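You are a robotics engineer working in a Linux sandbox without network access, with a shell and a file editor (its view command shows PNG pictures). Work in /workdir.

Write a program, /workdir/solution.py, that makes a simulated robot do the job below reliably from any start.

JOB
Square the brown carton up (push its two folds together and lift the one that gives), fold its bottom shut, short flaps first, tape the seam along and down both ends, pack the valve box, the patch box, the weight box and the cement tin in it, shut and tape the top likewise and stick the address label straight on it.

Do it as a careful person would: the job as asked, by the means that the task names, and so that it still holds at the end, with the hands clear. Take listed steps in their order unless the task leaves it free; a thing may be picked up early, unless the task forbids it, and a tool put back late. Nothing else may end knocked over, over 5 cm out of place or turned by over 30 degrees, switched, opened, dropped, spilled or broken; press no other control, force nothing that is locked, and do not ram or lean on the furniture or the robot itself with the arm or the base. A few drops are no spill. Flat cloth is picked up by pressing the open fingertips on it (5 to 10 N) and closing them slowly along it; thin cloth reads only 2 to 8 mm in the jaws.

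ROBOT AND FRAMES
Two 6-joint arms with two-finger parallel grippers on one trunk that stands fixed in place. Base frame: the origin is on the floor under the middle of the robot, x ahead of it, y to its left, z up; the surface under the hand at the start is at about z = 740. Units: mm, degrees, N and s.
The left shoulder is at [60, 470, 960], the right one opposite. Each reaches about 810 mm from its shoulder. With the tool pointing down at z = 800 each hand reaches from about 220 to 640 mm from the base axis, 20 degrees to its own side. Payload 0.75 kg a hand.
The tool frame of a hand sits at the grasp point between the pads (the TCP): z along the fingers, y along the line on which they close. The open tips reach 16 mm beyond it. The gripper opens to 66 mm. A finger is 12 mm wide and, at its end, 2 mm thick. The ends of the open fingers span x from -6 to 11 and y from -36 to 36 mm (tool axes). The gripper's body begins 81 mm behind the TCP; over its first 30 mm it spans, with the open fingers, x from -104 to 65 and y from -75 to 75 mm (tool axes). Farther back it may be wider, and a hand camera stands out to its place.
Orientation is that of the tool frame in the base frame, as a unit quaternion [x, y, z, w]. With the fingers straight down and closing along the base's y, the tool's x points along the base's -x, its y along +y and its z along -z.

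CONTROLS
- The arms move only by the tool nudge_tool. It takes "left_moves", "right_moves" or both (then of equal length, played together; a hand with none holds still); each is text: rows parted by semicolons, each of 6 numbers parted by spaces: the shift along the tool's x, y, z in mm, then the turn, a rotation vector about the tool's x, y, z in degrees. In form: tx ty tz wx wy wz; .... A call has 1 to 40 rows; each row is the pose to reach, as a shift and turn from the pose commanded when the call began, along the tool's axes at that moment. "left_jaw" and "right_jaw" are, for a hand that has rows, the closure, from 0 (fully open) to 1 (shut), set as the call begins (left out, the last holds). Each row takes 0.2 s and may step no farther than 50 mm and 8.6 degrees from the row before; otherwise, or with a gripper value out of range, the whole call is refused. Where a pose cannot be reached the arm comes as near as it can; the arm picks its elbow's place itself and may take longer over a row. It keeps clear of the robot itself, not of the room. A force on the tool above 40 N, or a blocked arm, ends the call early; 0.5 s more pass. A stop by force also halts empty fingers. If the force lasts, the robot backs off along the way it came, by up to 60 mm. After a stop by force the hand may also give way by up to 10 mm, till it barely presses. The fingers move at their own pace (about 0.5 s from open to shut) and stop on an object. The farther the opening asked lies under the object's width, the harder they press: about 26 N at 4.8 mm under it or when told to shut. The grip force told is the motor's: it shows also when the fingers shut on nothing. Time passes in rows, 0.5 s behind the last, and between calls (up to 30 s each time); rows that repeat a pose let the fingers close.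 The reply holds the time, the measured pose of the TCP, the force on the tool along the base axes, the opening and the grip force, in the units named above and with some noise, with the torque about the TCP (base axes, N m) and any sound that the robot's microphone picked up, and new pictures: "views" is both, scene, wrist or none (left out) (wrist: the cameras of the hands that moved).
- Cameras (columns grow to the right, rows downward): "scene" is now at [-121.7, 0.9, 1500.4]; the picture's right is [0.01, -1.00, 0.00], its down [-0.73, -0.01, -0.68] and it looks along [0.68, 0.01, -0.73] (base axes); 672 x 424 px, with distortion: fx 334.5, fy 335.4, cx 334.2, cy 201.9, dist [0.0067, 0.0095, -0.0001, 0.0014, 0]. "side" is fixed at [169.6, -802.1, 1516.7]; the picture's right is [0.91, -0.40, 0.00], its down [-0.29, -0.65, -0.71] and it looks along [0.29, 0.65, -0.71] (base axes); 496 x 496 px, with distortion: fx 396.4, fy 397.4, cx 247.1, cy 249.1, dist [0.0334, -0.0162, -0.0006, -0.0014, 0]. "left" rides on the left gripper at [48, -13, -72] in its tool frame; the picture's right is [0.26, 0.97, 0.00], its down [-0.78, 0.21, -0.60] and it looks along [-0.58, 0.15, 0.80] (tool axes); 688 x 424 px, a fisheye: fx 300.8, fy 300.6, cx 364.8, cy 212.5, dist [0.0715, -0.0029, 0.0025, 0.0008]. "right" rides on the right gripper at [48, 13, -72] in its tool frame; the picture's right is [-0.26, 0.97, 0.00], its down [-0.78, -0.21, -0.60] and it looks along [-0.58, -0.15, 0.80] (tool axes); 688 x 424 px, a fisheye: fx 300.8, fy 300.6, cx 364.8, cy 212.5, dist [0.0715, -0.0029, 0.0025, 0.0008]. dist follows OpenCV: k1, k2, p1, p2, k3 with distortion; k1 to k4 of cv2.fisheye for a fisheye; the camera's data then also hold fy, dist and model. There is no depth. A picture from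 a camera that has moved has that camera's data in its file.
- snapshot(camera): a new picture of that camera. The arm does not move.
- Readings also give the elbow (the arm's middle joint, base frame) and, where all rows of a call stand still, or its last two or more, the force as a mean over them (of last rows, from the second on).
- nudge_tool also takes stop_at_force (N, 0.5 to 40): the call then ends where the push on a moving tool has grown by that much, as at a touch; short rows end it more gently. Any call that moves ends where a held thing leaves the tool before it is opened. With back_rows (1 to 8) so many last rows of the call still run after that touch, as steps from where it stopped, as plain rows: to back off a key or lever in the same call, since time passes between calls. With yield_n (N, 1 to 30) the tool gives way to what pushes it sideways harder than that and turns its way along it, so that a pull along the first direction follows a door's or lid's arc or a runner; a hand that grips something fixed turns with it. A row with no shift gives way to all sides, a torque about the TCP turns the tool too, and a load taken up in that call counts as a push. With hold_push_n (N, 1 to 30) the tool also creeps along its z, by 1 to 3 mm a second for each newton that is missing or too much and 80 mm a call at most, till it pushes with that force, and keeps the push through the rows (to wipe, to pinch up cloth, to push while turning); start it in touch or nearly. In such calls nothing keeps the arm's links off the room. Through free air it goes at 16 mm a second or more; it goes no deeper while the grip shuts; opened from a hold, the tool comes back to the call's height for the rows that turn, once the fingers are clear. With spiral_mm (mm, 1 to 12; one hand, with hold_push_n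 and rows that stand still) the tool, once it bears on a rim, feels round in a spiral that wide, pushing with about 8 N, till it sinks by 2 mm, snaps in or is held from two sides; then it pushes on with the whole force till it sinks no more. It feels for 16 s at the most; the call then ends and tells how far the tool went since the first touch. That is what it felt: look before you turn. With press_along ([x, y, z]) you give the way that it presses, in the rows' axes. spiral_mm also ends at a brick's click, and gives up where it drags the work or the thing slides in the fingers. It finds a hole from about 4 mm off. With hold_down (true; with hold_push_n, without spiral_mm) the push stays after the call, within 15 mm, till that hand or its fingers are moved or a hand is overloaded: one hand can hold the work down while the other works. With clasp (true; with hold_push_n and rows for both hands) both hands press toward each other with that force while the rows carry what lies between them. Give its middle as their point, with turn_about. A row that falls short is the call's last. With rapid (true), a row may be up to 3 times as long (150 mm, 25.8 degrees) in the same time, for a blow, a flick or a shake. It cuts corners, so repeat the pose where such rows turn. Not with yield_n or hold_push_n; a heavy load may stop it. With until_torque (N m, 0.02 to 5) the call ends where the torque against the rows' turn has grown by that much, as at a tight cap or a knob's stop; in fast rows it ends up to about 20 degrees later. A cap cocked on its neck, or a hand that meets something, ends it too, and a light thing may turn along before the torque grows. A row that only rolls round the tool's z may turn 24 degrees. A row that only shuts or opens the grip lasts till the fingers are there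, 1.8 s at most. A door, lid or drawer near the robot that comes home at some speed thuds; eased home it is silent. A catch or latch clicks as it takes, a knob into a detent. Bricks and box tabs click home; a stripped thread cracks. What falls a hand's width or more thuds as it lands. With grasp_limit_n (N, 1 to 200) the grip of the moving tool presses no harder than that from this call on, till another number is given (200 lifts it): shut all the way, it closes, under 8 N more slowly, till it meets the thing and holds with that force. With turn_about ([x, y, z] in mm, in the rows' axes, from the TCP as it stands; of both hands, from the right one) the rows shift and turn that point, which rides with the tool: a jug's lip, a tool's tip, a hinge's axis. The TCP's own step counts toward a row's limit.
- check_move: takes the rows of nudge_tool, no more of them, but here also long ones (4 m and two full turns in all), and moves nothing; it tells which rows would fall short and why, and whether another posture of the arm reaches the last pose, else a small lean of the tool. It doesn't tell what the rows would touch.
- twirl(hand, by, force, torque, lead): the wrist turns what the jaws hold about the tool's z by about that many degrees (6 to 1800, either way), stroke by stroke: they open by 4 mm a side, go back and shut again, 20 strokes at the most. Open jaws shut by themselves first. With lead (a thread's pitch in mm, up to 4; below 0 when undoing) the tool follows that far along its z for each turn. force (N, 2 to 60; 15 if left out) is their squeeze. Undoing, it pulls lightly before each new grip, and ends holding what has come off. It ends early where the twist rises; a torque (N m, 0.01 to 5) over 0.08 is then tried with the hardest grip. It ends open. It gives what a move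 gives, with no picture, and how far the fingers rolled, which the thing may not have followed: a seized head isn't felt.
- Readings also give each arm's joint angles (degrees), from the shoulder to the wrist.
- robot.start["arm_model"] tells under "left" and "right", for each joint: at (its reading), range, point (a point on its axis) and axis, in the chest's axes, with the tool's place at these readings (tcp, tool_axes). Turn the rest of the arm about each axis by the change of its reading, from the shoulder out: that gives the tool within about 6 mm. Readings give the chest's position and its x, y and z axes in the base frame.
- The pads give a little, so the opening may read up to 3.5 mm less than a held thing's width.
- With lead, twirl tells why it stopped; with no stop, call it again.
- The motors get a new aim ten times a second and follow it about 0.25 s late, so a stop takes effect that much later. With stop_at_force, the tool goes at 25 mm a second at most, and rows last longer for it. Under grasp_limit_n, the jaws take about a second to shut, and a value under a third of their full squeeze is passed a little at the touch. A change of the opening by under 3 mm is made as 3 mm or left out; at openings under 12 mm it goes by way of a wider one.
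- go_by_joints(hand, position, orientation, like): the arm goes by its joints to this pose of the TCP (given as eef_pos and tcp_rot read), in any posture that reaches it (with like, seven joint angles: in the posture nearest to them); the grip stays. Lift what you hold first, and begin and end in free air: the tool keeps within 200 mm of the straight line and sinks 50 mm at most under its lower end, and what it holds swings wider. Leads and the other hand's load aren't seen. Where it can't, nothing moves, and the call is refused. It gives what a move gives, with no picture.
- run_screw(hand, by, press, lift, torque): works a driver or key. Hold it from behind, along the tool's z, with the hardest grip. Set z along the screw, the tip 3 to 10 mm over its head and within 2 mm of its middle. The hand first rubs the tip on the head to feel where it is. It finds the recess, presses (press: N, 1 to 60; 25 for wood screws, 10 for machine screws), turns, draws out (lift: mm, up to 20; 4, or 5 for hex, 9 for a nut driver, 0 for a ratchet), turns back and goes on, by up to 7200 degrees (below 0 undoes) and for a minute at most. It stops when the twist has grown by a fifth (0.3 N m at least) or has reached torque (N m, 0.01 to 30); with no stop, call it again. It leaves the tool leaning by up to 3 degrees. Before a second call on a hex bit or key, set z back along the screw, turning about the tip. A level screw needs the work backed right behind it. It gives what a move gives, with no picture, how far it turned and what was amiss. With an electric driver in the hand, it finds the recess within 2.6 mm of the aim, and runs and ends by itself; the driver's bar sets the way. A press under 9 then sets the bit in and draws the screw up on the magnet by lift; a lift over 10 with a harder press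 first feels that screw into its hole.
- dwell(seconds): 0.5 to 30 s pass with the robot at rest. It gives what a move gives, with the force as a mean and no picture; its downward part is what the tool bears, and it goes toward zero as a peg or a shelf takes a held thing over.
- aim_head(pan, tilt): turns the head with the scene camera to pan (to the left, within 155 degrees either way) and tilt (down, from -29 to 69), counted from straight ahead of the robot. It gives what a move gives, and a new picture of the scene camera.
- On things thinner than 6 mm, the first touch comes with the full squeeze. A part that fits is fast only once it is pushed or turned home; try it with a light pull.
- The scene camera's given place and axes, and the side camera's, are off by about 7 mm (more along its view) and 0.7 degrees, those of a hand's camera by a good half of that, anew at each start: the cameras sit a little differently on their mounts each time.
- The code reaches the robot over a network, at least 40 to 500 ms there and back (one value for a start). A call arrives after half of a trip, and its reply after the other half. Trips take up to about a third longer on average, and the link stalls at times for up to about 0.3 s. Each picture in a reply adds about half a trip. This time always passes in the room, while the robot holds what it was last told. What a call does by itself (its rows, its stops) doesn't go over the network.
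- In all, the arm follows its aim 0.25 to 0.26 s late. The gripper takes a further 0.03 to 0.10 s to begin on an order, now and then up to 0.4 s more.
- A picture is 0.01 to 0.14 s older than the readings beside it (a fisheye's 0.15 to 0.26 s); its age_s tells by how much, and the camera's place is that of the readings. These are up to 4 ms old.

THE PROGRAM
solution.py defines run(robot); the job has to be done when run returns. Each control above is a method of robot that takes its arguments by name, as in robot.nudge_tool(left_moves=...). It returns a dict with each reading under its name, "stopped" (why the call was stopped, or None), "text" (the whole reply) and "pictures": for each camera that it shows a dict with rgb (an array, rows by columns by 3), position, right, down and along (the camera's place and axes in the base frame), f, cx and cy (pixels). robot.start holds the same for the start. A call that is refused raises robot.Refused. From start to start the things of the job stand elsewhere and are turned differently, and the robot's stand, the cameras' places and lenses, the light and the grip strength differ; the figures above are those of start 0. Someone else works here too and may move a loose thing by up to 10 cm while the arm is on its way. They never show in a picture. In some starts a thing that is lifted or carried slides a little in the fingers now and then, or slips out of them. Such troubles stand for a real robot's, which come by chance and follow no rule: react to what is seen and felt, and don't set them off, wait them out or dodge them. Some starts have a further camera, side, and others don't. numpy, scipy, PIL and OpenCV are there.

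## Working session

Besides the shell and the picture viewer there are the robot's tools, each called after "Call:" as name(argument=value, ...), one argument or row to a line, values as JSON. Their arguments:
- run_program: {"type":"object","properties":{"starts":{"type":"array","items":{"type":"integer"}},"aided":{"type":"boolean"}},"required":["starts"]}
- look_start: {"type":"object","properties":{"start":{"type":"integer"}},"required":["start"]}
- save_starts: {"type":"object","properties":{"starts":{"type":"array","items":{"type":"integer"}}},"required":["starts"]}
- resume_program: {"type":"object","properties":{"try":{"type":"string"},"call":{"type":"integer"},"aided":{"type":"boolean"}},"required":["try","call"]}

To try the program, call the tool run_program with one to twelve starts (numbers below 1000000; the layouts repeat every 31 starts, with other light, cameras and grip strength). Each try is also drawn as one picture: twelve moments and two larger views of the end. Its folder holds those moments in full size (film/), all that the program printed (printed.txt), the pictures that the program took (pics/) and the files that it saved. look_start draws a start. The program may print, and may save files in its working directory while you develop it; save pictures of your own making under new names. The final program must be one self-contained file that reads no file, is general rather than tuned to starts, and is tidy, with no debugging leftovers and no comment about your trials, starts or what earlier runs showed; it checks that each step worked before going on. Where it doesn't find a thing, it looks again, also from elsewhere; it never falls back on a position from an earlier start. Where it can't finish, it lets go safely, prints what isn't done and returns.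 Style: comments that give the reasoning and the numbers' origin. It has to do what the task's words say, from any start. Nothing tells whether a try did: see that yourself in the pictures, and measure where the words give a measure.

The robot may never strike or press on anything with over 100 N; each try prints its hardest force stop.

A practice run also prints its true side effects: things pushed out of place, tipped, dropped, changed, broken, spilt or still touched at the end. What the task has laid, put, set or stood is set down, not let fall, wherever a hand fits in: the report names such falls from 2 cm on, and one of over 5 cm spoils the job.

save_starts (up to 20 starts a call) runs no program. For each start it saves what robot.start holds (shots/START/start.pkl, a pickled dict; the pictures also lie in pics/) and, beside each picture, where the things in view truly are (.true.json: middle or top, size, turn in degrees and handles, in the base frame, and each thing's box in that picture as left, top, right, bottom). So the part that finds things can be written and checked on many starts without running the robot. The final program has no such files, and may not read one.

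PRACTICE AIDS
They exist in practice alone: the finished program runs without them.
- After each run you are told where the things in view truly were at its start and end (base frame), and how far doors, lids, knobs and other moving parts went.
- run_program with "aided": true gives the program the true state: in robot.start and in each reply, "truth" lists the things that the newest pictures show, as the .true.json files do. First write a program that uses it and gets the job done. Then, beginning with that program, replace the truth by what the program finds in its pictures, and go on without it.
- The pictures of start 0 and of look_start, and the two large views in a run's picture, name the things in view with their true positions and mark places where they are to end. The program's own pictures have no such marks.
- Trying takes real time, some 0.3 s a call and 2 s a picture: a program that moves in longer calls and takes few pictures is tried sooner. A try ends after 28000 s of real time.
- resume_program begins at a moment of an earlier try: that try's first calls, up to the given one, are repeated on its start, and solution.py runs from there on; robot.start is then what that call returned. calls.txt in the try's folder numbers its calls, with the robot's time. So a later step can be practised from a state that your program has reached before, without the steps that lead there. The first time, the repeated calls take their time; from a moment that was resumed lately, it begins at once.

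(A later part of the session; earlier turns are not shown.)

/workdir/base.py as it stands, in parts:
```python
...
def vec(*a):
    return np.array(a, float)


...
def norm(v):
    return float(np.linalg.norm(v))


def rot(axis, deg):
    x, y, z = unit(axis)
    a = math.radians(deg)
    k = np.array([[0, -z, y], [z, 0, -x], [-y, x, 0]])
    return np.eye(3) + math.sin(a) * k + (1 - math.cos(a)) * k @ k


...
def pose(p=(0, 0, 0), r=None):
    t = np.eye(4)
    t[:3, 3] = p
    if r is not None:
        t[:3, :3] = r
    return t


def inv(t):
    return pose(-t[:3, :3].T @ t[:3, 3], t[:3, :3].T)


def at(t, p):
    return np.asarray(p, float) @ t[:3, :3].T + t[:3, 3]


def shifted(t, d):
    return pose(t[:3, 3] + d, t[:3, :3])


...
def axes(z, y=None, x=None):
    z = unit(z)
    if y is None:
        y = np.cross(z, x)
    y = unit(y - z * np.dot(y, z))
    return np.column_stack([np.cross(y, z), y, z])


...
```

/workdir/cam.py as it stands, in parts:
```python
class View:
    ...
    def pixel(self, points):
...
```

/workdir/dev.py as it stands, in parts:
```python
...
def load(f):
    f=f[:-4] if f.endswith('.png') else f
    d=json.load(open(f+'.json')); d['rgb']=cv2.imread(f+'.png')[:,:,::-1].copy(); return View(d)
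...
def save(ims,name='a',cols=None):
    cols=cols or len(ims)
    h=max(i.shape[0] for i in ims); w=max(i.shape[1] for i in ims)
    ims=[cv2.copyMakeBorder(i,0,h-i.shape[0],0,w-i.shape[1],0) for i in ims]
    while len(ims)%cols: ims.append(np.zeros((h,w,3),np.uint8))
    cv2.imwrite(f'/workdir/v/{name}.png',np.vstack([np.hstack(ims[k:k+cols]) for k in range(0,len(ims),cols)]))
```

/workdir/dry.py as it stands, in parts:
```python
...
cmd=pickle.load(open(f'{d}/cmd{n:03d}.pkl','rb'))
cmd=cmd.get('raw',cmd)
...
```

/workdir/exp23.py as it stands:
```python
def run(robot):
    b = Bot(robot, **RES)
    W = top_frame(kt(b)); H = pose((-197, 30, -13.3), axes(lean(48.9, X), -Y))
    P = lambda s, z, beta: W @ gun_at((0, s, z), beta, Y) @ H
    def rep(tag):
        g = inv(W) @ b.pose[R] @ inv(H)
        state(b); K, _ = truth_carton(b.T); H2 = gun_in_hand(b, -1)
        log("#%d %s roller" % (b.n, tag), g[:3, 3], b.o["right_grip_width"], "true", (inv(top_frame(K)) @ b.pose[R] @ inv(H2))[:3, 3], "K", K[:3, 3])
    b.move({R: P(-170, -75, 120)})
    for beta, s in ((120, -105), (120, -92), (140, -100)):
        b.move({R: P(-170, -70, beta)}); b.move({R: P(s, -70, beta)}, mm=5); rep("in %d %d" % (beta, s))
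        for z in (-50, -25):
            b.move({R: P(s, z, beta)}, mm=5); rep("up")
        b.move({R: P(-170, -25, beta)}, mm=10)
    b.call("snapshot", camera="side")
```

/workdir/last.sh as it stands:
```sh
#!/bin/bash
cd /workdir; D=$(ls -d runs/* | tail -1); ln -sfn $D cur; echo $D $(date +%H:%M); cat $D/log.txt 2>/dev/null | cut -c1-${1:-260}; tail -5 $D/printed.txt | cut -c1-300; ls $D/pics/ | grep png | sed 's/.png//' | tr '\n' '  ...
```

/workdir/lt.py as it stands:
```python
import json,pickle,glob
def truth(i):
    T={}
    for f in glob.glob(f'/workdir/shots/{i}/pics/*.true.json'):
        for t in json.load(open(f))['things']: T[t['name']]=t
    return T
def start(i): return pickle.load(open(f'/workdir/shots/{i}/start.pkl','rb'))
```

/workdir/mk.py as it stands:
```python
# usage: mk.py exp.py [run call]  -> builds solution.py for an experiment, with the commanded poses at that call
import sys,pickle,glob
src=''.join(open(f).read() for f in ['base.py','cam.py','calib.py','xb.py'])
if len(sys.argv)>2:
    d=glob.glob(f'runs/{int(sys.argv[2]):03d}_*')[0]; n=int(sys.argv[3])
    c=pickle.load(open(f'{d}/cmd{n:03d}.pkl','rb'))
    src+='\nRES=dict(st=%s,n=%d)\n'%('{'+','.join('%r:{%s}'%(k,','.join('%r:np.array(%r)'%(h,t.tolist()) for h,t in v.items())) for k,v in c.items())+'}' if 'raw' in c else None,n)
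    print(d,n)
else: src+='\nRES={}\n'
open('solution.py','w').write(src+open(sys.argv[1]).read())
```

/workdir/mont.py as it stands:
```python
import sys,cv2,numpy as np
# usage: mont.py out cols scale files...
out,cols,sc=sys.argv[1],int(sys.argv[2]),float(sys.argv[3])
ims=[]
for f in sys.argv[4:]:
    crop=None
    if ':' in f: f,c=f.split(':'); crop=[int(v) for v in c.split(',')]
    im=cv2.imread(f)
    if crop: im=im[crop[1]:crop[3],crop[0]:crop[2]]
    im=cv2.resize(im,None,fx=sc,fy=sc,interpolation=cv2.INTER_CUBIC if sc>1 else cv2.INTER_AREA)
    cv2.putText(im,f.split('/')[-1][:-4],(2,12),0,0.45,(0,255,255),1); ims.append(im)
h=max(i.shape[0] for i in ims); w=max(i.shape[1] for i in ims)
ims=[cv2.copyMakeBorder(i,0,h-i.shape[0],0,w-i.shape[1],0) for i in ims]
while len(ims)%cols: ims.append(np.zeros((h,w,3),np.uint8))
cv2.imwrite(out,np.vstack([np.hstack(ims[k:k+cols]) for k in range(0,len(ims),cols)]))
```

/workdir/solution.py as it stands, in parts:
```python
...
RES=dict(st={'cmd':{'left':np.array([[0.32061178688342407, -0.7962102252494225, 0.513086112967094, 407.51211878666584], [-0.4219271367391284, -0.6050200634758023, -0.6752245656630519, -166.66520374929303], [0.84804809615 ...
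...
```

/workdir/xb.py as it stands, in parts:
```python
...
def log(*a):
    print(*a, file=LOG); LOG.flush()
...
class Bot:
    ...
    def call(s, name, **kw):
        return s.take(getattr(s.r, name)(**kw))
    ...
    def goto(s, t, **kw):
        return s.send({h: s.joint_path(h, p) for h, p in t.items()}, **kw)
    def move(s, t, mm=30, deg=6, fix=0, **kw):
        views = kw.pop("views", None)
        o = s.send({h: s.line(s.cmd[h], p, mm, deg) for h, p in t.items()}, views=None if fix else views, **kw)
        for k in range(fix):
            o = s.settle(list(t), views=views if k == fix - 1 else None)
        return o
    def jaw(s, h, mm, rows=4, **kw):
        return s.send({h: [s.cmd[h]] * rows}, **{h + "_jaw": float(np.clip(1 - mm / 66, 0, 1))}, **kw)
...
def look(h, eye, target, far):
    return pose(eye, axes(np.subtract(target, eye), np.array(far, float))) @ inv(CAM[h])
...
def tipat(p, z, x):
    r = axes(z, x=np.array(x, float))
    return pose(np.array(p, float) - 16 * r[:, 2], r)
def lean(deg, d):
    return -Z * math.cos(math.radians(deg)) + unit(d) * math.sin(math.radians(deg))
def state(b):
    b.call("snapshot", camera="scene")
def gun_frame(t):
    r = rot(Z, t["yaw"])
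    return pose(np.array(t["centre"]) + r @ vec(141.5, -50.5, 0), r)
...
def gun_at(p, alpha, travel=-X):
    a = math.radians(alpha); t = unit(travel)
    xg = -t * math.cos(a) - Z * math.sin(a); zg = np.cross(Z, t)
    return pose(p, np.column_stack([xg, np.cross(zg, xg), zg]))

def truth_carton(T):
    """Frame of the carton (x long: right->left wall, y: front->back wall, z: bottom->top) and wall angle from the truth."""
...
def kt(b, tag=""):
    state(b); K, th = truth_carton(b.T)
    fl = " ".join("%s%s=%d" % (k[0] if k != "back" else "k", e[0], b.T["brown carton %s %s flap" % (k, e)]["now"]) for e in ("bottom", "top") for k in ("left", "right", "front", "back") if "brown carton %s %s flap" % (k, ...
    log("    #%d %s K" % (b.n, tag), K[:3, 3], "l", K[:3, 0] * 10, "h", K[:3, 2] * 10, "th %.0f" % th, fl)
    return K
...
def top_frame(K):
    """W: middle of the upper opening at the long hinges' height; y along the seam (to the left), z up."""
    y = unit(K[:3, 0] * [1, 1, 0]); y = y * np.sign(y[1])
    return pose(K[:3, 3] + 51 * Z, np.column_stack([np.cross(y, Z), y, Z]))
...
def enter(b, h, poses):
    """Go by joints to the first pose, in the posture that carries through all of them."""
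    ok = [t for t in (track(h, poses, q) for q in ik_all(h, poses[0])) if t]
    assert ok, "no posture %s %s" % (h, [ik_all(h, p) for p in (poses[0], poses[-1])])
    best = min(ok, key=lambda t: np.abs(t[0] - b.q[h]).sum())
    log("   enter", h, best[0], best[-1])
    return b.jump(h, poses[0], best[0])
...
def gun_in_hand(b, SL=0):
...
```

```bash
cd /workdir && cat > exp22.py <<'E'
def run(robot):
    b = Bot(robot, **RES)
    W = top_frame(kt(b))
    G = gun_frame(dict(centre=[493, -432, 769], yaw=31)); g = G @ pose((-194, 34, -9), axes(lean(49, X), -Y))
    b.move({R: shifted(b.cmd[R], 100 * Z)})
    b.goto({R: shifted(g, vec(-30, -40, 260))})
    b.move({R: shifted(g, 50 * Z)})
    b.move({R: shifted(g, 0 * Z)}, mm=6)
    b.jaw(R, 50); b.move({R: shifted(g, 120 * Z)})
    b.goto({R: look(R, at(W, (-90, -240, 50)), at(W, (0, -122, -100)), -Z)}, views="wrist", right_jaw=0)
E
python3 mk.py exp22.py 58 228 && python3 dry.py 58 228; rm -f v/a.png
```

```text
runs/058_start8 228
[(528, 'b.move({R: shifted(b.cmd[R], 100 * Z)})')] AssertionError('path right row 2: [-15.8  51.6  28.3  61.9  98.5 -22. ] -> None at [ 641.1 -453.2 1080.7]')
```

```bash
cd /workdir && sed -i 's/shifted(b.cmd\[R\], 100 \* Z)/shifted(b.cmd[R], vec(-70, -60, 60))/' exp22.py && python3 mk.py exp22.py 58 228 && python3 dry.py 58 228
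```

```text
runs/058_start8 228
dry ok
```

Call:
resume_program(
  try="058_start8",
  call=228,
  aided=true,
)

```text
start 8: the program ran to its end; ended at 365 s after 8 calls; force stops 0; side effects: depot carton back bottom is still touched; depot carton front bottom is still touched; picture: runs/059_start8/film.png
truly, at the start (base frame, mm): brown carton middle [393.0, -13.0, 742.0], turned -90.0 degrees; valve box middle [305.0, 192.0, 761.0], turned -29.0 degrees; brown carton inside top [349.0, -13.0, 828.0], turned -90.0 degrees; patch box middle [346.0, 364.0, 756.0], turned -57.0 degrees; weight box middle [446.0, 322.0, 757.0], turned -13.0 degrees; cement tin middle [467.0, 173.0, 766.0], turned -117.0 degrees; address label middle [568.0, 277.0, 815.0], turned -107.0 degrees; brown carton left wall middle [394.0, 22.0, 749.0], turned to 2.0 degrees (shut 90.0, open 0.0); brown carton left bottom flap middle [304.0, 23.0, 749.0], turned to 0.0 degrees (shut 90.0, open 0.0); brown carton front bottom flap middle [300.0, -12.0, 742.0], turned to 0.0 degrees (shut 90.0, open 0.0); brown carton left top flap middle [484.0, 21.0, 749.0], turned to 0.0 degrees (shut 90.0, open 0.0); brown carton front top flap middle [487.0, -14.0, 742.0], turned to 0.0 degrees (shut 90.0, open 0.0); brown carton back wall middle [392.0, -183.0, 752.0], turned to 178.0 degrees (shut 90.0, open 0.0); brown carton back bottom flap middle [298.0, -182.0, 752.0], turned to 0.0 degrees (shut 90.0, open 0.0); spare tape roll middle [470.0, 450.0, 764.0], turned -90.0 degrees; brown carton back top flap middle [486.0, -184.0, 752.0], turned to 0.0 degrees (shut 90.0, open 0.0)
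truly, at the end (base frame, mm): brown carton middle [349.0, -233.0, 876.0], turned -53.0 degrees; valve box middle [299.0, 193.0, 761.0], turned -28.0 degrees; brown carton inside top [418.0, -181.0, 921.0], turned -53.0 degrees; patch box middle [346.0, 364.0, 756.0], turned -57.0 degrees; weight box middle [446.0, 322.0, 757.0], turned -13.0 degrees; cement tin middle [482.0, 173.0, 766.0], turned -120.0 degrees; address label middle [568.0, 277.0, 815.0], turned -107.0 degrees; brown carton front bottom flap middle [383.0, -207.0, 927.0], turned to 90.3 degrees (shut 90.0, open 0.0); brown carton back bottom flap middle [454.0, -157.0, 927.0], turned to 90.3 degrees (shut 90.0, open 0.0); brown carton left bottom flap middle [371.0, -120.0, 923.0], turned to 90.0 degrees (shut 90.0, open 0.0); brown carton right bottom flap middle [467.0, -244.0, 923.0], turned to 90.0 degrees (shut 90.0, open 0.0); brown carton right wall middle [492.0, -279.0, 876.0], turned to 88.9 degrees (shut 90.0, open 0.0); brown carton back wall middle [489.0, -131.0, 876.0], turned to 91.1 degrees (shut 90.0, open 0.0); brown carton left wall middle [345.0, -85.0, 876.0], turned to 88.9 degrees (shut 90.0, open 0.0); red tape gun middle [493.0, -427.0, 769.0], turned 36.0 degrees; brown carton right top flap middle [492.0, -278.0, 787.0], turned to 1.4 degrees (shut 90.0, open 0.0)
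truly, parts that move: brown carton left wall turns from 90 (shut) to 0 (open) degrees: 2 at the start, 2 to 89 on the way, 88.9 at the end; brown carton left bottom flap turns from 90 (shut) to 0 (open) degrees: 0 at the start, 0 to 90 on the way, 90 at the end; brown carton front bottom flap turns from 90 (shut) to 0 (open) degrees: 0 at the start, 0 to 90.3 on the way, 90.3 at the end; brown carton left top flap turns from 90 (shut) to 0 (open) degrees: 0 at the start, 0 to 0 on the way, 0 at the end; brown carton front top flap turns from 90 (shut) to 0 (open) degrees: 0 at the start, 0 to 0.8 on the way, 0.8 at the end; brown carton back wall turns from 90 (shut) to 0 (open) degrees: 178 at the start, 91 to 178 on the way, 91.1 at the end; brown carton back bottom flap turns from 90 (shut) to 0 (open) degrees: 0 at the start, 0 to 90.3 on the way, 90.3 at the end; brown carton back top flap turns from 90 (shut) to 0 (open) degrees: 0 at the start, 0 to 0 on the way, 0 at the end
```

```bash
cd /workdir && ./last.sh 150 1 | sed 's/ l \[.*//'; python3 mont.py v/a.png 2 1.0 $(ls cur/pics/*right.png | tail -1) runs/056_start8/pics/324_right.png:400,0,688,300; python3 mont.py v/b.png 1 4 runs/056_start8/pics/323_scene.png:250,0,420,125
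```

```text
runs/059_start8 21:22
    #229  K [ 418.8 -182.   876.1]
 
```

View /workdir/v/a.png

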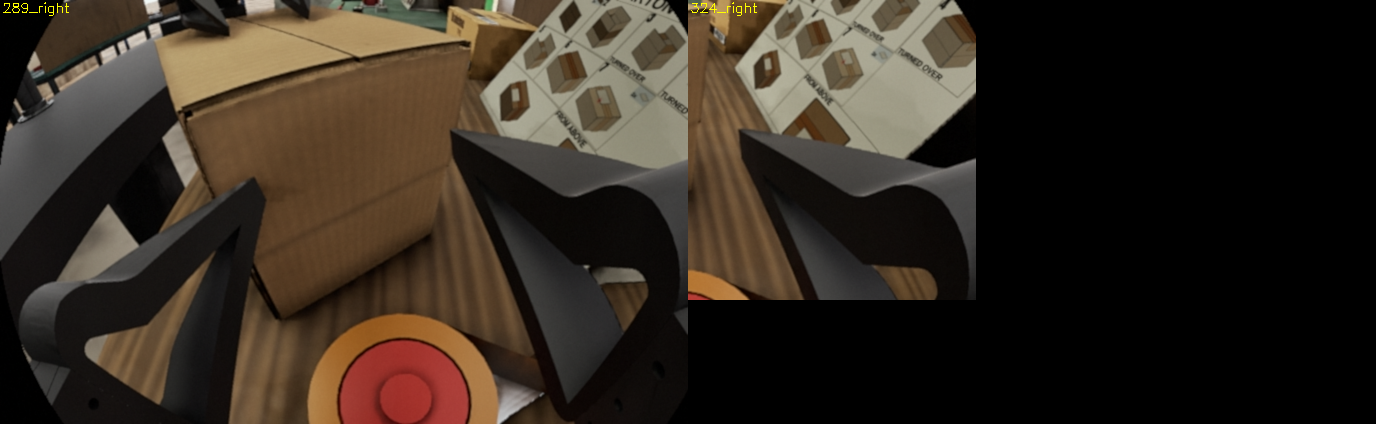

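```bash
cd /workdir && ls runs/038_start8/pics/*.png | tr '\n' ' ' | sed 's#runs/038_start8/pics/##g'; python3 - <<'E'
import cv2,glob,numpy as np
exec(open('dev.py').read())
ims=[]
for f in sorted(glob.glob('runs/038_start8/pics/*_left.png')+glob.glob('runs/038_start8/pics/*_right.png')):
    v=load(f); p=v.pixel(np.array([720,-40,880.])); print(f[-13:],p,norm(v.eye-[720,-40,880]))
E
```

```text
000_left.png 000_right.png 000_scene.png 000_side.png 003_left.png 003_right.png 004_left.png 004_right.png 006_scene.png 008_scene.png 009_left.png 009_right.png 010_left.png 010_right.png 012_left.png 012_right.png 013_left.png 013_right.png 015_left.png 015_right.png 016_left.png 016_right.png /000_left.png [ 48.2 241.3] 597.8826055338958
000_right.png [416.6 391.4] 444.1885185368933
/003_left.png [373.9 423.2] 607.4647067937364
003_right.png [321.6 412.9] 558.5027573790483
/004_left.png [-10.3 214.5] 534.0703605331418
004_right.png [697.1 222.2] 478.29618438787486
/009_left.png [223.2  65.9] 440.87425644961394
009_right.png [499.1 120.1] 401.3698668310814
/010_left.png [446.8 333.1] 548.141332139805
010_right.png [241.1 341.8] 514.5060641042047
/012_left.png [ 71.5 171.1] 457.3809243945357
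012_right.png [624.2 221.6] 435.09570211621264
/013_left.png [247.9 195.5] 482.62037876575414
013_right.png [444.7 183.8] 428.4690303860945
/015_left.png [  52.7 -105.9] 628.8169447462433
015_right.png [688.3 -62.4] 576.3349286656154
/016_left.png [-10.6 338.5] 466.0967603405971
016_right.png [683.9 365.8] 421.1147824524805
```

```bash
cd /workdir && python3 - <<'E'
import cv2
a=cv2.imread('runs/055_start8/pics/314_right.png')[0:230,380:600]; a=cv2.rotate(a,cv2.ROTATE_180)
b=cv2.imread('runs/059_start8/pics/289_right.png')[0:230,468:688]
cv2.imwrite('v/a.png',cv2.resize(cv2.hconcat([a,b]),None,fx=3,fy=3,interpolation=cv2.INTER_CUBIC))
E
```

```text
(no output)
```

View /workdir/v/a.png

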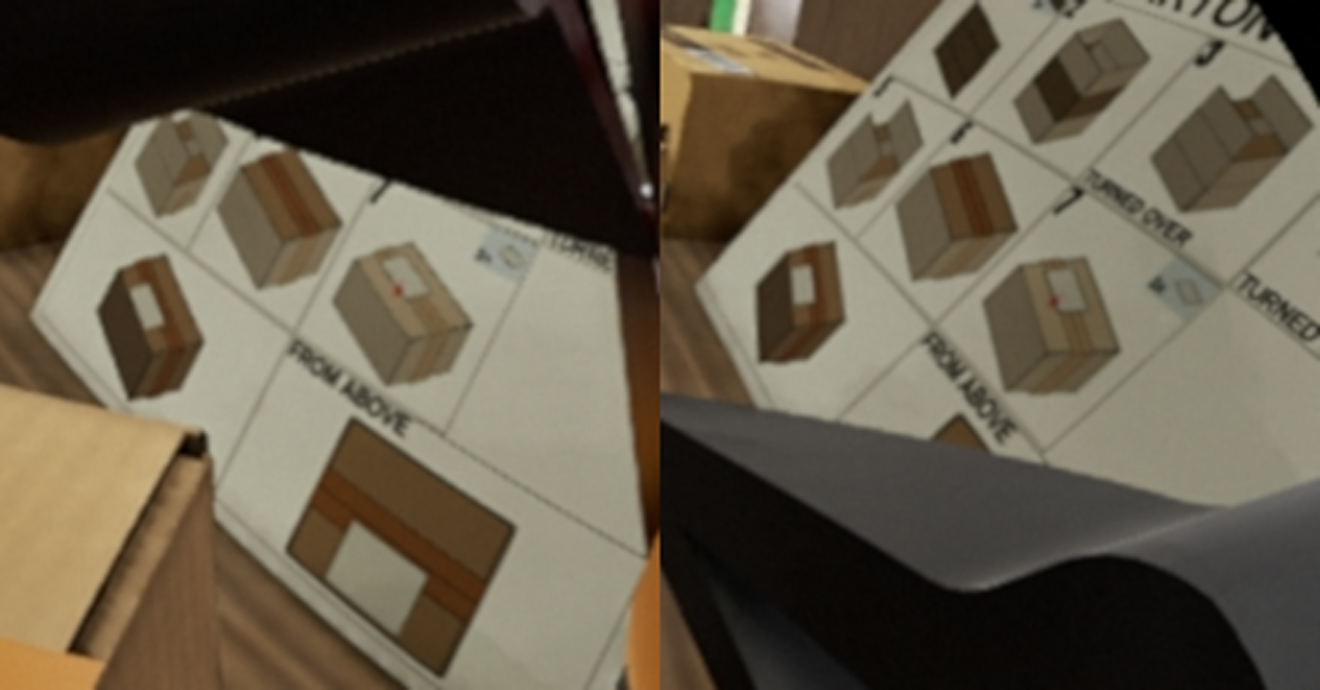

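```bash
cd /workdir
python3 - <<'E'
s=open('exp23.py').read()
s=s[:s.index("    b.move({R: P(-170, -75, 120)})")]
s+='''    b.move({R: P(-170, -30, 120)})
    for beta, s in ((135, -105), (135, -88)):
        b.move({R: P(-170, -20, beta)}); b.move({R: P(s, -20, beta)}, mm=5); rep("in %d %d" % (beta, s))
        for z in (-5, 8, 20):
            b.move({R: P(s, z, beta)}, mm=5); rep("up")
        b.move({R: P(-170, 20, beta)}, mm=10)
    b.call("snapshot", camera="side")
'''
open('exp23.py','w').write(s)
E
python3 mk.py exp23.py 49 201 && python3 dry.py 49 201
```

```text
runs/049_start8 201
dry ok
```

Call:
resume_program(
  try="049_start8",
  call=201,
  aided=true,
)

```text
start 8: the program ran to its end; ended at 340 s after 23 calls; force stops 0; side effects: depot carton back bottom is still touched; depot carton front bottom is still touched; depot gun is still touched; picture: runs/060_start8/film.png
truly, at the start (base frame, mm): brown carton middle [393.0, -13.0, 742.0], turned -90.0 degrees; valve box middle [305.0, 192.0, 761.0], turned -29.0 degrees; brown carton inside top [349.0, -13.0, 828.0], turned -90.0 degrees; patch box middle [346.0, 364.0, 756.0], turned -57.0 degrees; weight box middle [446.0, 322.0, 757.0], turned -13.0 degrees; cement tin middle [467.0, 173.0, 766.0], turned -117.0 degrees; address label middle [568.0, 277.0, 815.0], turned -107.0 degrees; brown carton left wall middle [394.0, 22.0, 749.0], turned to 2.0 degrees (shut 90.0, open 0.0); brown carton left bottom flap middle [304.0, 23.0, 749.0], turned to 0.0 degrees (shut 90.0, open 0.0); brown carton front bottom flap middle [300.0, -12.0, 742.0], turned to 0.0 degrees (shut 90.0, open 0.0); brown carton left top flap middle [484.0, 21.0, 749.0], turned to 0.0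 degrees (shut 90.0, open 0.0); brown carton front top flap middle [487.0, -14.0, 742.0], turned to 0.0 degrees (shut 90.0, open 0.0); brown carton back wall middle [392.0, -183.0, 752.0], turned to 178.0 degrees (shut 90.0, open 0.0); brown carton back bottom flap middle [298.0, -182.0, 752.0], turned to 0.0 degrees (shut 90.0, open 0.0); spare tape roll middle [470.0, 450.0, 764.0], turned -90.0 degrees; brown carton back top flap middle [486.0, -184.0, 752.0], turned to 0.0 degrees (shut 90.0, open 0.0)
truly, at the end (base frame, mm): brown carton middle [346.0, -229.0, 876.0], turned -53.0 degrees; valve box middle [299.0, 193.0, 761.0], turned -28.0 degrees; brown carton inside top [415.0, -177.0, 921.0], turned -53.0 degrees; patch box middle [346.0, 364.0, 756.0], turned -57.0 degrees; weight box middle [446.0, 322.0, 757.0], turned -13.0 degrees; cement tin middle [482.0, 173.0, 766.0], turned -120.0 degrees; address label middle [568.0, 277.0, 815.0], turned -107.0 degrees; brown carton front bottom flap middle [380.0, -203.0, 927.0], turned to 90.3 degrees (shut 90.0, open 0.0); brown carton back bottom flap middle [452.0, -153.0, 927.0], turned to 90.3 degrees (shut 90.0, open 0.0); brown carton left bottom flap middle [368.0, -116.0, 923.0], turned to 90.0 degrees (shut 90.0, open 0.0); red tape gun middle [613.0, -442.0, 1001.0], turned 130.0 degrees; brown carton right bottom flap middle [464.0, -241.0, 923.0], turned to 90.0 degrees (shut 90.0, open 0.0); brown carton back wall middle [486.0, -127.0, 876.0], turned to 91.1 degrees (shut 90.0, open 0.0); brown carton left wall middle [343.0, -81.0, 876.0], turned to 88.9 degrees (shut 90.0, open 0.0); brown carton right wall middle [489.0, -276.0, 876.0], turned to 88.9 degrees (shut 90.0, open 0.0); brown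 carton front top flap middle [346.0, -229.0, 783.0], turned to 0.8 degrees (shut 90.0, open 0.0)
truly, parts that move: brown carton left wall turns from 90 (shut) to 0 (open) degrees: 2 at the start, 2 to 89 on the way, 88.9 at the end; brown carton left bottom flap turns from 90 (shut) to 0 (open) degrees: 0 at the start, 0 to 90 on the way, 90 at the end; brown carton front bottom flap turns from 90 (shut) to 0 (open) degrees: 0 at the start, 0 to 90.3 on the way, 90.3 at the end; brown carton left top flap turns from 90 (shut) to 0 (open) degrees: 0 at the start, 0 to 0 on the way, 0 at the end; brown carton front top flap turns from 90 (shut) to 0 (open) degrees: 0 at the start, 0 to 0.8 on the way, 0.8 at the end; brown carton back wall turns from 90 (shut) to 0 (open) degrees: 178 at the start, 91 to 178 on the way, 91.1 at the end; brown carton back bottom flap turns from 90 (shut) to 0 (open) degrees: 0 at the start, 0 to 90.3 on the way, 90.3 at the end; brown carton back top flap turns from 90 (shut) to 0 (open) degrees: 0 at the start, 0 to 0 on the way, 0 at the end
```

```bash
cd /workdir && ./last.sh 150 1 | sed 's/ l \[.*//'
```

```text
runs/060_start8 21:25
    #202  K [ 425.2 -190.   876.1]
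  #205 ['heard: rip']
   gun phi 48.8 slip 7.0 tcp in gun [-196.7   29.3  -13.6] tilt 91
#206 in 135 -105 roller [  -2.8 -119.2  -32.1] 23.8 true [  -3.7 -136.1  -50.3] K [ 425.2 -190.   876.1]
   gun phi 48.0 slip 7.8 tcp in gun [-196.3   28.6  -12.9] tilt 91
#208 up roller [  -3.7 -116.8  -19.5] 23.8 true [  -6.6 -136.8  -39.6] K [ 425.2 -190.   876.1]
   gun phi 47.9 slip 8.5 tcp in gun [-195.7   29.   -13.1] tilt 91
#210 up roller [  -4.5 -116.3   -7.4] 23.8 true [  -7.7 -138.1  -28.5] K [ 425.2 -190.   876.1]
   gun phi 47.9 slip 8.2 tcp in gun [-195.8   29.3  -13.5] tilt 91
#212 up roller [  -5.4 -116.     5.4] 23.8 true [  -8.8 -136.7  -14.8] K [ 425.2 -190.   876.1]
   gun phi 48.8 slip 7.7 tcp in gun [-196.9   28.5  -13.9] tilt 92
#216 in 135 -88 roller [  -5.4 -101.9  -34.7] 23.8 true [  -5.7 -136.1  -55.3] K [ 416.  -178.3  876.1]
   gun phi 48.5 slip 7.9 tcp in gun [-196.6   28.2  -13.6] tilt 93
#218 up roller [  -6.1 -101.3  -22.6] 23.8 true [  -7.1 -136.7  -43.5] K [ 416.  -178.3  876.1]
   gun phi 48.2 slip 8.7 tcp in gun [-196.8   28.7  -13.5] tilt 93
#220 up roller [  -6.4 -101.2   -8.8] 23.8 true [  -8.2 -138.   -31.4] K [ 416.  -178.3  876.1]
   gun phi 48.3 slip 8.7 tcp in gun [-196.9   28.6  -13.1] tilt 92
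#222 up roller [  -6.2 -101.8    2.3] 23.8 true [  -7.4 -138.6  -20.4] K [ 416.  -178.3  876.1]
 
```

```bash
cd /workdir
cat lt.py; python3 - <<'E'
exec(open('dev.py').read())
import glob
ims=[]
for n in range(31):
    T={}
    for f in glob.glob(f'shots/{n}/pics/*.true.json')+glob.glob(f'shots/{n}/*.true.json'):
        d=json.load(open(f)); d=d if isinstance(d,list) else d.get('things',d)
        for t in d: T[t['name']+('2' if t['name']=='spare tape roll' and t['centre'][1]<-100 else '')]=t
    s=0.2; im=np.full((110,280,3),255,np.uint8)
    px=lambda p:(int((600-p[1])*s),int((750-p[0])*s))
    def box(c,a,b,yaw,col):
        r=rot(Z,yaw); P=[np.array(c)+r@vec(i*a/2,j*b/2,0) for i,j in((1,1),(1,-1),(-1,-1),(-1,1))]
        cv2.polylines(im,[np.array([px(p) for p in P])],True,col,1)
    c=T['brown carton']; r=rot(Z,c['yaw']); box(np.array(c['centre'])+r@vec(85,0,0),410,272,c['yaw'],(0,80,160))
    for k,t in T.items():
        if k.startswith('brown') or 'centre' not in t: continue
        sz=t.get('size',[50,50]); box(t['centre'],sz[0],sz[1],t['yaw'],(0,0,255) if 'gun' in k else (0,160,255) if 'roll' in k else (0,0,0) if 'label' in k else (0,160,0))
    cv2.drawMarker(im,px((400,-150)),(255,0,0),0,8); cv2.putText(im,str(n),(2,12),0,0.4,(0,0,0)); im[0]=0; im[:,0]=0
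    ims.append(im)
save(ims,'a',5)
E
```

```text
import json,pickle,glob
def truth(i):
    T={}
    for f in glob.glob(f'/workdir/shots/{i}/pics/*.true.json'):
        for t in json.load(open(f))['things']: T[t['name']]=t
    return T
def start(i): return pickle.load(open(f'/workdir/shots/{i}/start.pkl','rb'))Traceback (most recent call last):
  File "<stdin>", line 14, in <module>
KeyError: 'brown carton'
```

View /workdir/v/a.png

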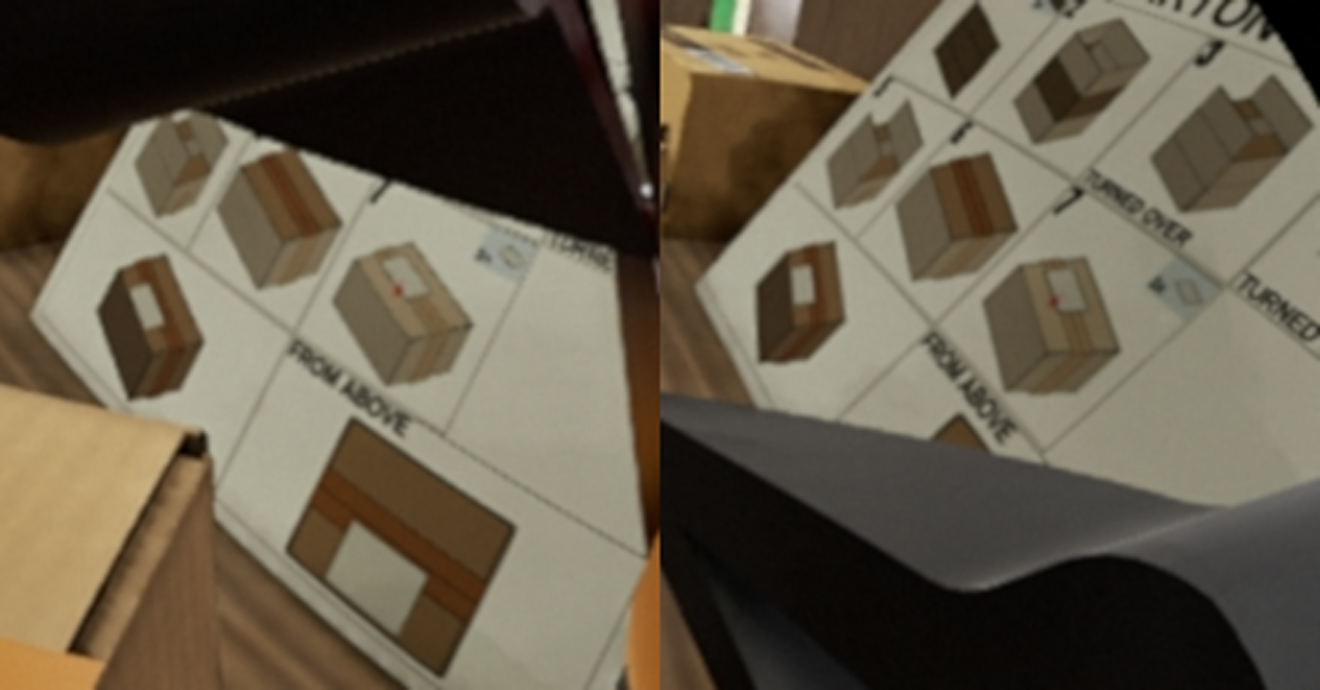

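```bash
cd /workdir && rm v/a.png; cat > lay.py <<'E'
exec(open('dev.py').read())
ims=[]
for n in range(31):
    T={}
    for f in glob.glob(f'shots/{n}/pics/*.true.json'):
        for t in json.load(open(f))['things']: T[t['name']+('2' if t['name']=='spare tape roll' and t['centre'][1]<-100 else '')]=t
    s=0.2; im=np.full((110,280,3),255,np.uint8)
    px=lambda p:(int((600-p[1])*s),int((750-p[0])*s))
    def box(c,a,b,yaw,col):
        r=rot(Z,yaw); P=[np.array(c)+r@vec(i*a/2,j*b/2,0) for i,j in((1,1),(1,-1),(-1,-1),(-1,1))]
        cv2.polylines(im,[np.array([px(p) for p in P])],True,col,1)
    c=T.get('brown carton')
    if c: r=rot(Z,c['yaw']); box(np.array(c['centre'])+r@vec(85,0,0),410,272,c['yaw'],(0,80,160))
    for k,t in T.items():
        if k.startswith('brown') or 'centre' not in t: continue
        sz=t.get('size',[50,50]); box(t['centre'],sz[0],sz[1],t['yaw'],(0,0,255) if 'gun' in k else (0,160,255) if 'roll' in k else (0,0,0) if 'label' in k else (0,160,0))
    cv2.drawMarker(im,px((400,-150)),(255,0,0),0,8); cv2.putText(im,str(n),(2,12),0,0.4,(0,0,0)); im[0]=0; im[:,0]=0
    ims.append(im)
save(ims,'a',5)
E
python3 lay.py
```

```text
(no output)
```

View /workdir/v/a.png

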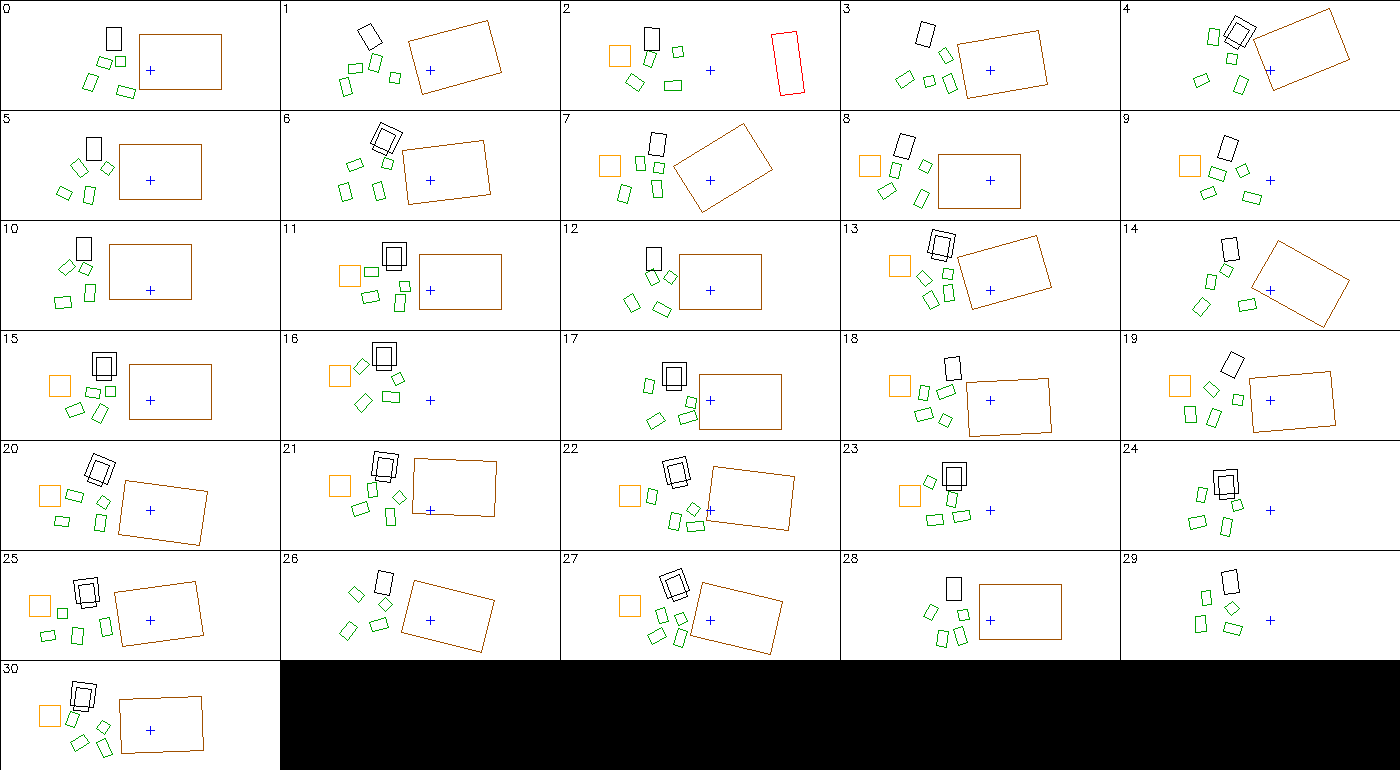

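```bash
cd /workdir
cat > exp24.py <<'E'
def run(robot):
    b = Bot(robot, **RES)
    W = top_frame(kt(b)); H = pose((-197, 30, -13.3), axes(lean(48, X), -Y))
    P = lambda s, z, beta: W @ gun_at((3, s, z), beta, Y) @ H
    def rep(tag):
        g = inv(W) @ b.pose[R] @ inv(H)
        state(b); K, _ = truth_carton(b.T); H2 = gun_in_hand(b, -1)
        log("#%d %s roller" % (b.n, tag), g[:3, 3], b.o["right_grip_width"], "true", (inv(top_frame(K)) @ b.pose[R] @ inv(H2))[:3, 3], "K", K[:3, 3])
    b.move({L: shifted(b.cmd[L], -15 * Z)}, mm=5); b.rep("", [L])
    b.move({R: P(-170, -30, 120)}); b.move({R: P(-170, -12, 135)}); b.move({R: P(-105, -12, 135)}, mm=5); rep("in")
    b.move({R: P(-112, 22, 125)}, mm=5); rep("up")
    b.move({R: P(-112, 20, 100)}, mm=5, deg=3); b.move({R: P(-105, -2, 85)}, mm=5, deg=3); rep("top")
    b.move({R: P(-60, -2, 80)}, mm=8); rep("top")
    side = lambda z: W @ tipat((62, 60, z), lean(48, vec(-1, -1, 0)), vec(1, 1, 0))
    b.move({L: shifted(b.cmd[L], at(W, (0, 80, 90)) - W[:3, 3])}, left_jaw=1)
    b.move({L: shifted(b.cmd[L], at(W, (40, 70, 10)) - W[:3, 3])})
    enter(b, L, [side(50), side(-35)]); b.move({L: side(15)}); b.move({L: side(-35)}, mm=8); b.rep("side", [L])
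    b.move({R: P(40, -2, 65)}, mm=10, deg=2); rep("top")
    b.move({R: P(122, -6, 45)}, mm=8, deg=2); rep("end")
    b.move({R: P(155, 4, 35)}, mm=6, deg=2); rep("off")
    b.move({R: P(150, -25, 28)}, mm=6, deg=2); rep("down")
    for s in (125, 112, 100):
        b.move({R: P(s, -25, 28)}, mm=4); rep("press")
    b.call("snapshot", camera="left")
    b.move({R: P(140, -45, 40)}, mm=6, deg=3); rep("off")
    b.move({R: P(140, -50, 58)}, mm=6, deg=3); rep("tilt")
    b.move({R: P(190, -40, 58)}, mm=6, deg=3); rep("away")
    b.move({R: P(200, 50, 58)}, mm=10, deg=3); rep("away"); b.call("snapshot", camera="side")
E
python3 mk.py exp24.py 49 201 && python3 dry.py 49 201
```

```text
runs/049_start8 201
dry ok
```

Call:
resume_program(
  try="049_start8",
  call=201,
  aided=true,
)

```text
start 8: the program ran to its end; ended at 376 s after 42 calls; force stops 0; side effects: depot carton back bottom is still touched; depot gun is still touched; picture: runs/061_start8/film.png
truly, at the start (base frame, mm): brown carton middle [393.0, -13.0, 742.0], turned -90.0 degrees; valve box middle [305.0, 192.0, 761.0], turned -29.0 degrees; brown carton inside top [349.0, -13.0, 828.0], turned -90.0 degrees; patch box middle [346.0, 364.0, 756.0], turned -57.0 degrees; weight box middle [446.0, 322.0, 757.0], turned -13.0 degrees; cement tin middle [467.0, 173.0, 766.0], turned -117.0 degrees; address label middle [568.0, 277.0, 815.0], turned -107.0 degrees; brown carton left wall middle [394.0, 22.0, 749.0], turned to 2.0 degrees (shut 90.0, open 0.0); brown carton left bottom flap middle [304.0, 23.0, 749.0], turned to 0.0 degrees (shut 90.0, open 0.0); brown carton front bottom flap middle [300.0, -12.0, 742.0], turned to 0.0 degrees (shut 90.0, open 0.0);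 brown carton left top flap middle [484.0, 21.0, 749.0], turned to 0.0 degrees (shut 90.0, open 0.0); brown carton front top flap middle [487.0, -14.0, 742.0], turned to 0.0 degrees (shut 90.0, open 0.0); brown carton back wall middle [392.0, -183.0, 752.0], turned to 178.0 degrees (shut 90.0, open 0.0); brown carton back bottom flap middle [298.0, -182.0, 752.0], turned to 0.0 degrees (shut 90.0, open 0.0); spare tape roll middle [470.0, 450.0, 764.0], turned -90.0 degrees; brown carton back top flap middle [486.0, -184.0, 752.0], turned to 0.0 degrees (shut 90.0, open 0.0)
truly, at the end (base frame, mm): brown carton middle [310.0, -172.0, 876.0], turned -52.0 degrees; valve box middle [299.0, 193.0, 761.0], turned -28.0 degrees; brown carton inside top [378.0, -119.0, 921.0], turned -52.0 degrees; patch box middle [346.0, 364.0, 756.0], turned -57.0 degrees; weight box middle [446.0, 322.0, 757.0], turned -13.0 degrees; cement tin middle [482.0, 173.0, 766.0], turned -120.0 degrees; address label middle [568.0, 277.0, 815.0], turned -107.0 degrees; brown carton back bottom flap middle [417.0, -97.0, 927.0], turned to 90.0 degrees (shut 90.0, open 0.0); brown carton back wall middle [451.0, -71.0, 876.0], turned to 92.3 degrees (shut 90.0, open 0.0); brown carton right bottom flap middle [430.0, -183.0, 923.0], turned to 89.8 degrees (shut 90.0, open 0.0); red tape gun middle [270.0, -17.0, 1108.0], turned -71.0 degrees; brown carton front bottom flap middle [344.0, -146.0, 930.0], turned to 86.5 degrees (shut 90.0, open 0.0); brown carton left bottom flap middle [331.0, -60.0, 923.0], turned to 89.8 degrees (shut 90.0, open 0.0); brown carton back top flap middle [448.0, -73.0, 783.0], turned to 4.2 degrees (shut 90.0, open 0.0); brown carton left wall middle [306.0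, -25.0, 876.0], turned to 87.7 degrees (shut 90.0, open 0.0); brown carton left top flap middle [306.0, -25.0, 786.0], turned to -0.1 degrees (shut 90.0, open 0.0)
truly, parts that move: brown carton left wall turns from 90 (shut) to 0 (open) degrees: 2 at the start, 2 to 89 on the way, 87.7 at the end; brown carton left bottom flap turns from 90 (shut) to 0 (open) degrees: 0 at the start, 0 to 90 on the way, 89.8 at the end; brown carton front bottom flap turns from 90 (shut) to 0 (open) degrees: 0 at the start, 0 to 90.3 on the way, 86.5 at the end; brown carton left top flap turns from 90 (shut) to 0 (open) degrees: 0 at the start, -0.1 to 0 on the way, -0.1 at the end; brown carton front top flap turns from 90 (shut) to 0 (open) degrees: 0 at the start, 0 to 0.8 on the way, 0.8 at the end; brown carton back wall turns from 90 (shut) to 0 (open) degrees: 178 at the start, 91 to 178 on the way, 92.3 at the end; brown carton back bottom flap turns from 90 (shut) to 0 (open) degrees: 0 at the start, 0 to 90.3 on the way, 90 at the end; brown carton back top flap turns from 90 (shut) to 0 (open) degrees: 0 at the start, 0 to 4.2 on the way, 4.2 at the end
```

```bash
cd /workdir && ./last.sh 150 1 | sed 's/ l \[.*//; s/tcp in gun.*//'; python3 mont.py v/a.png 2 1.0 $(ls cur/pics/*side.png | tail -1) $(ls cur/pics/*scene.png | tail -1)
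```

```text
runs/061_start8 21:32
    #202  K [ 425.2 -190.   876.1]
#203  l at [ 411.1 -171.3  942.8] err [ 3.6 -4.6 42.1] [-3.7 -2.3 -0.4] F [2.2, -9.8, 16.9] w 65.7 0.0
  #206 ['heard: rip']
   gun phi 48.8 slip 7.2 
#207 in roller [  -0.6 -120.3  -26. ] 23.8 true [   2.2 -137.   -43.7] K [ 425.2 -190.   876.1]
  #208 ['heard: rip']
   gun phi 49.0 slip 6.8 
#209 up roller [   1.1 -118.    12.5] 23.4 true [   3.9 -136.6   -3. ] K [ 425.2 -190.   876.1]
  #211 ['heard: rip, rip']
   gun phi 48.7 slip 5.6 
#212 top roller [  -3.2 -119.1  -10.2] 23.1 true [  -1.2 -137.9  -12. ] K [ 425.2 -190.   876.1]
   gun phi 46.6 slip 13.5 
#214 top roller [ -1.4 -85.4  -4.2] 27.4 true [  -5.1 -132.5    4.3] K [ 425.2 -190.   876.1]
   enter left [ 46.1  54.9  27.8  39.   68.2 -57.1] [ 46.1  55.4  43.2  44.6  56.3 -69. ]
#219 side l at [446.7 -98.6 949.8] err [ 6.6 -5.6 47. ] [-4.6 -2.1  1. ] F [16.0, -15.0, 24.1] w 0.0 17.2
  #220 ['heard: snap']
   gun phi 18.8 slip -1.9 
#221 top roller [-1.2 43.8 -7.4] 19.1 true [-106.7  -20.8   12. ] K [ 376.  -124.5  876.1]
   gun phi 17.8 slip -1.2 
#223 end roller [ -2.  123.5 -12.5] 19.1 true [-114.1   63.6    4.4] K [ 379.3 -122.5  876.1]
   gun phi 17.7 slip -1.6 
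#225 off roller [ -0.8 158.3  -3.5] 19.1 true [-112.9  101.3    7.7] K [ 379.5 -122.5  876.1]
   gun phi 10.3 slip -0.9 
#227 down roller [ -2.2 152.5 -33.2] 19.1 true [-135.   110.1  -15.2] K [ 379.5 -122.5  876.1]
   gun phi 3.4 slip -1.1 
#229 press roller [ -0.3 127.9 -35.4] 19.1 true [-149.5  102.7  -11.5] K [ 379.5 -122.5  876.1]
   gun phi 3.9 slip -1.1 
#231 press roller [  0.1 115.5 -34.2] 19.1 true [-148.7   88.8  -10.6] K [ 379.5 -122.5  876.1]
   gun phi 4.6 slip -1.5 
#233 press roller [ -0.2 103.  -34.6] 19.1 true [-146.8   75.   -12.4] K [ 379.5 -122.5  876.1]
   gun phi 5.0 slip -0.6 
#236 off roller [ -1.2 140.  -51.5] 19.1 true [-147.8  102.2  -15.2] K [ 379.5 -121.5  876.1]
   gun phi 8.4 slip -1.0 
#238 tilt roller [ -2.  144.1 -59.6] 19.1 true [-140.9   91.3  -20.1] K [ 380.2 -121.4  876.1]
   gun phi 13.8 slip -0.7 
#240 away roller [ -1.5 193.7 -46.5] 19.1 true [-125.7  132.3  -17.6] K [ 380.2 -121.4  876.1]
   gun phi 41.2 slip -3.6 
#242 away roller [ -1.8 204.1  43.3] 19.1 true [-42.5 130.5  33.9] K [ 380.5 -121.5  876.1]
 
```

View /workdir/v/a.png

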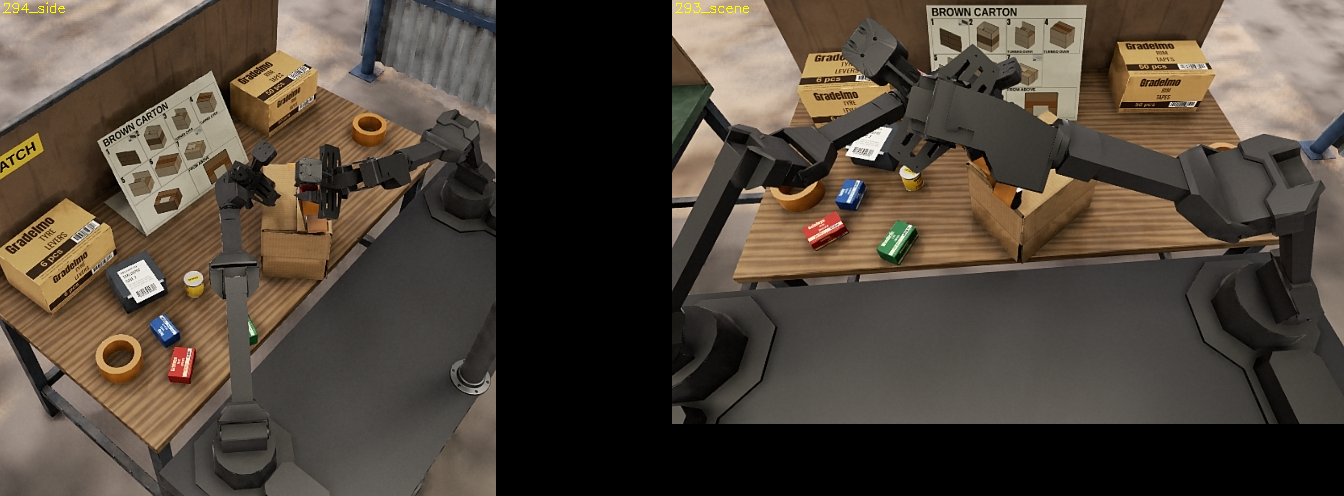

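```bash
cd /workdir && python3 - <<'E'
s=open('exp24.py').read()
s=s.replace('''    b.move({R: P(-112, 22, 125)}, mm=5); rep("up")
    b.move({R: P(-112, 20, 100)}, mm=5, deg=3); b.move({R: P(-105, -2, 85)}, mm=5, deg=3); rep("top")
''','''    b.move({R: P(-105, 20, 135)}, mm=5); rep("up")
    b.move({R: P(-145, 20, 130)}, mm=8); b.move({R: P(-140, 38, 115)}, mm=8); b.move({R: P(-112, 35, 85)}, mm=8); rep("over")
    b.move({R: P(-112, -4, 85)}, mm=5); rep("top")
''').replace('''    side = lambda''','''    assert b.o["right_grip_width"] < 24
    side = lambda''')
open('exp24.py','w').write(s)
E
python3 mk.py exp24.py 49 201 && python3 dry.py 49 201; rm v/a.png
```

```text
runs/049_start8 201
dry ok
```

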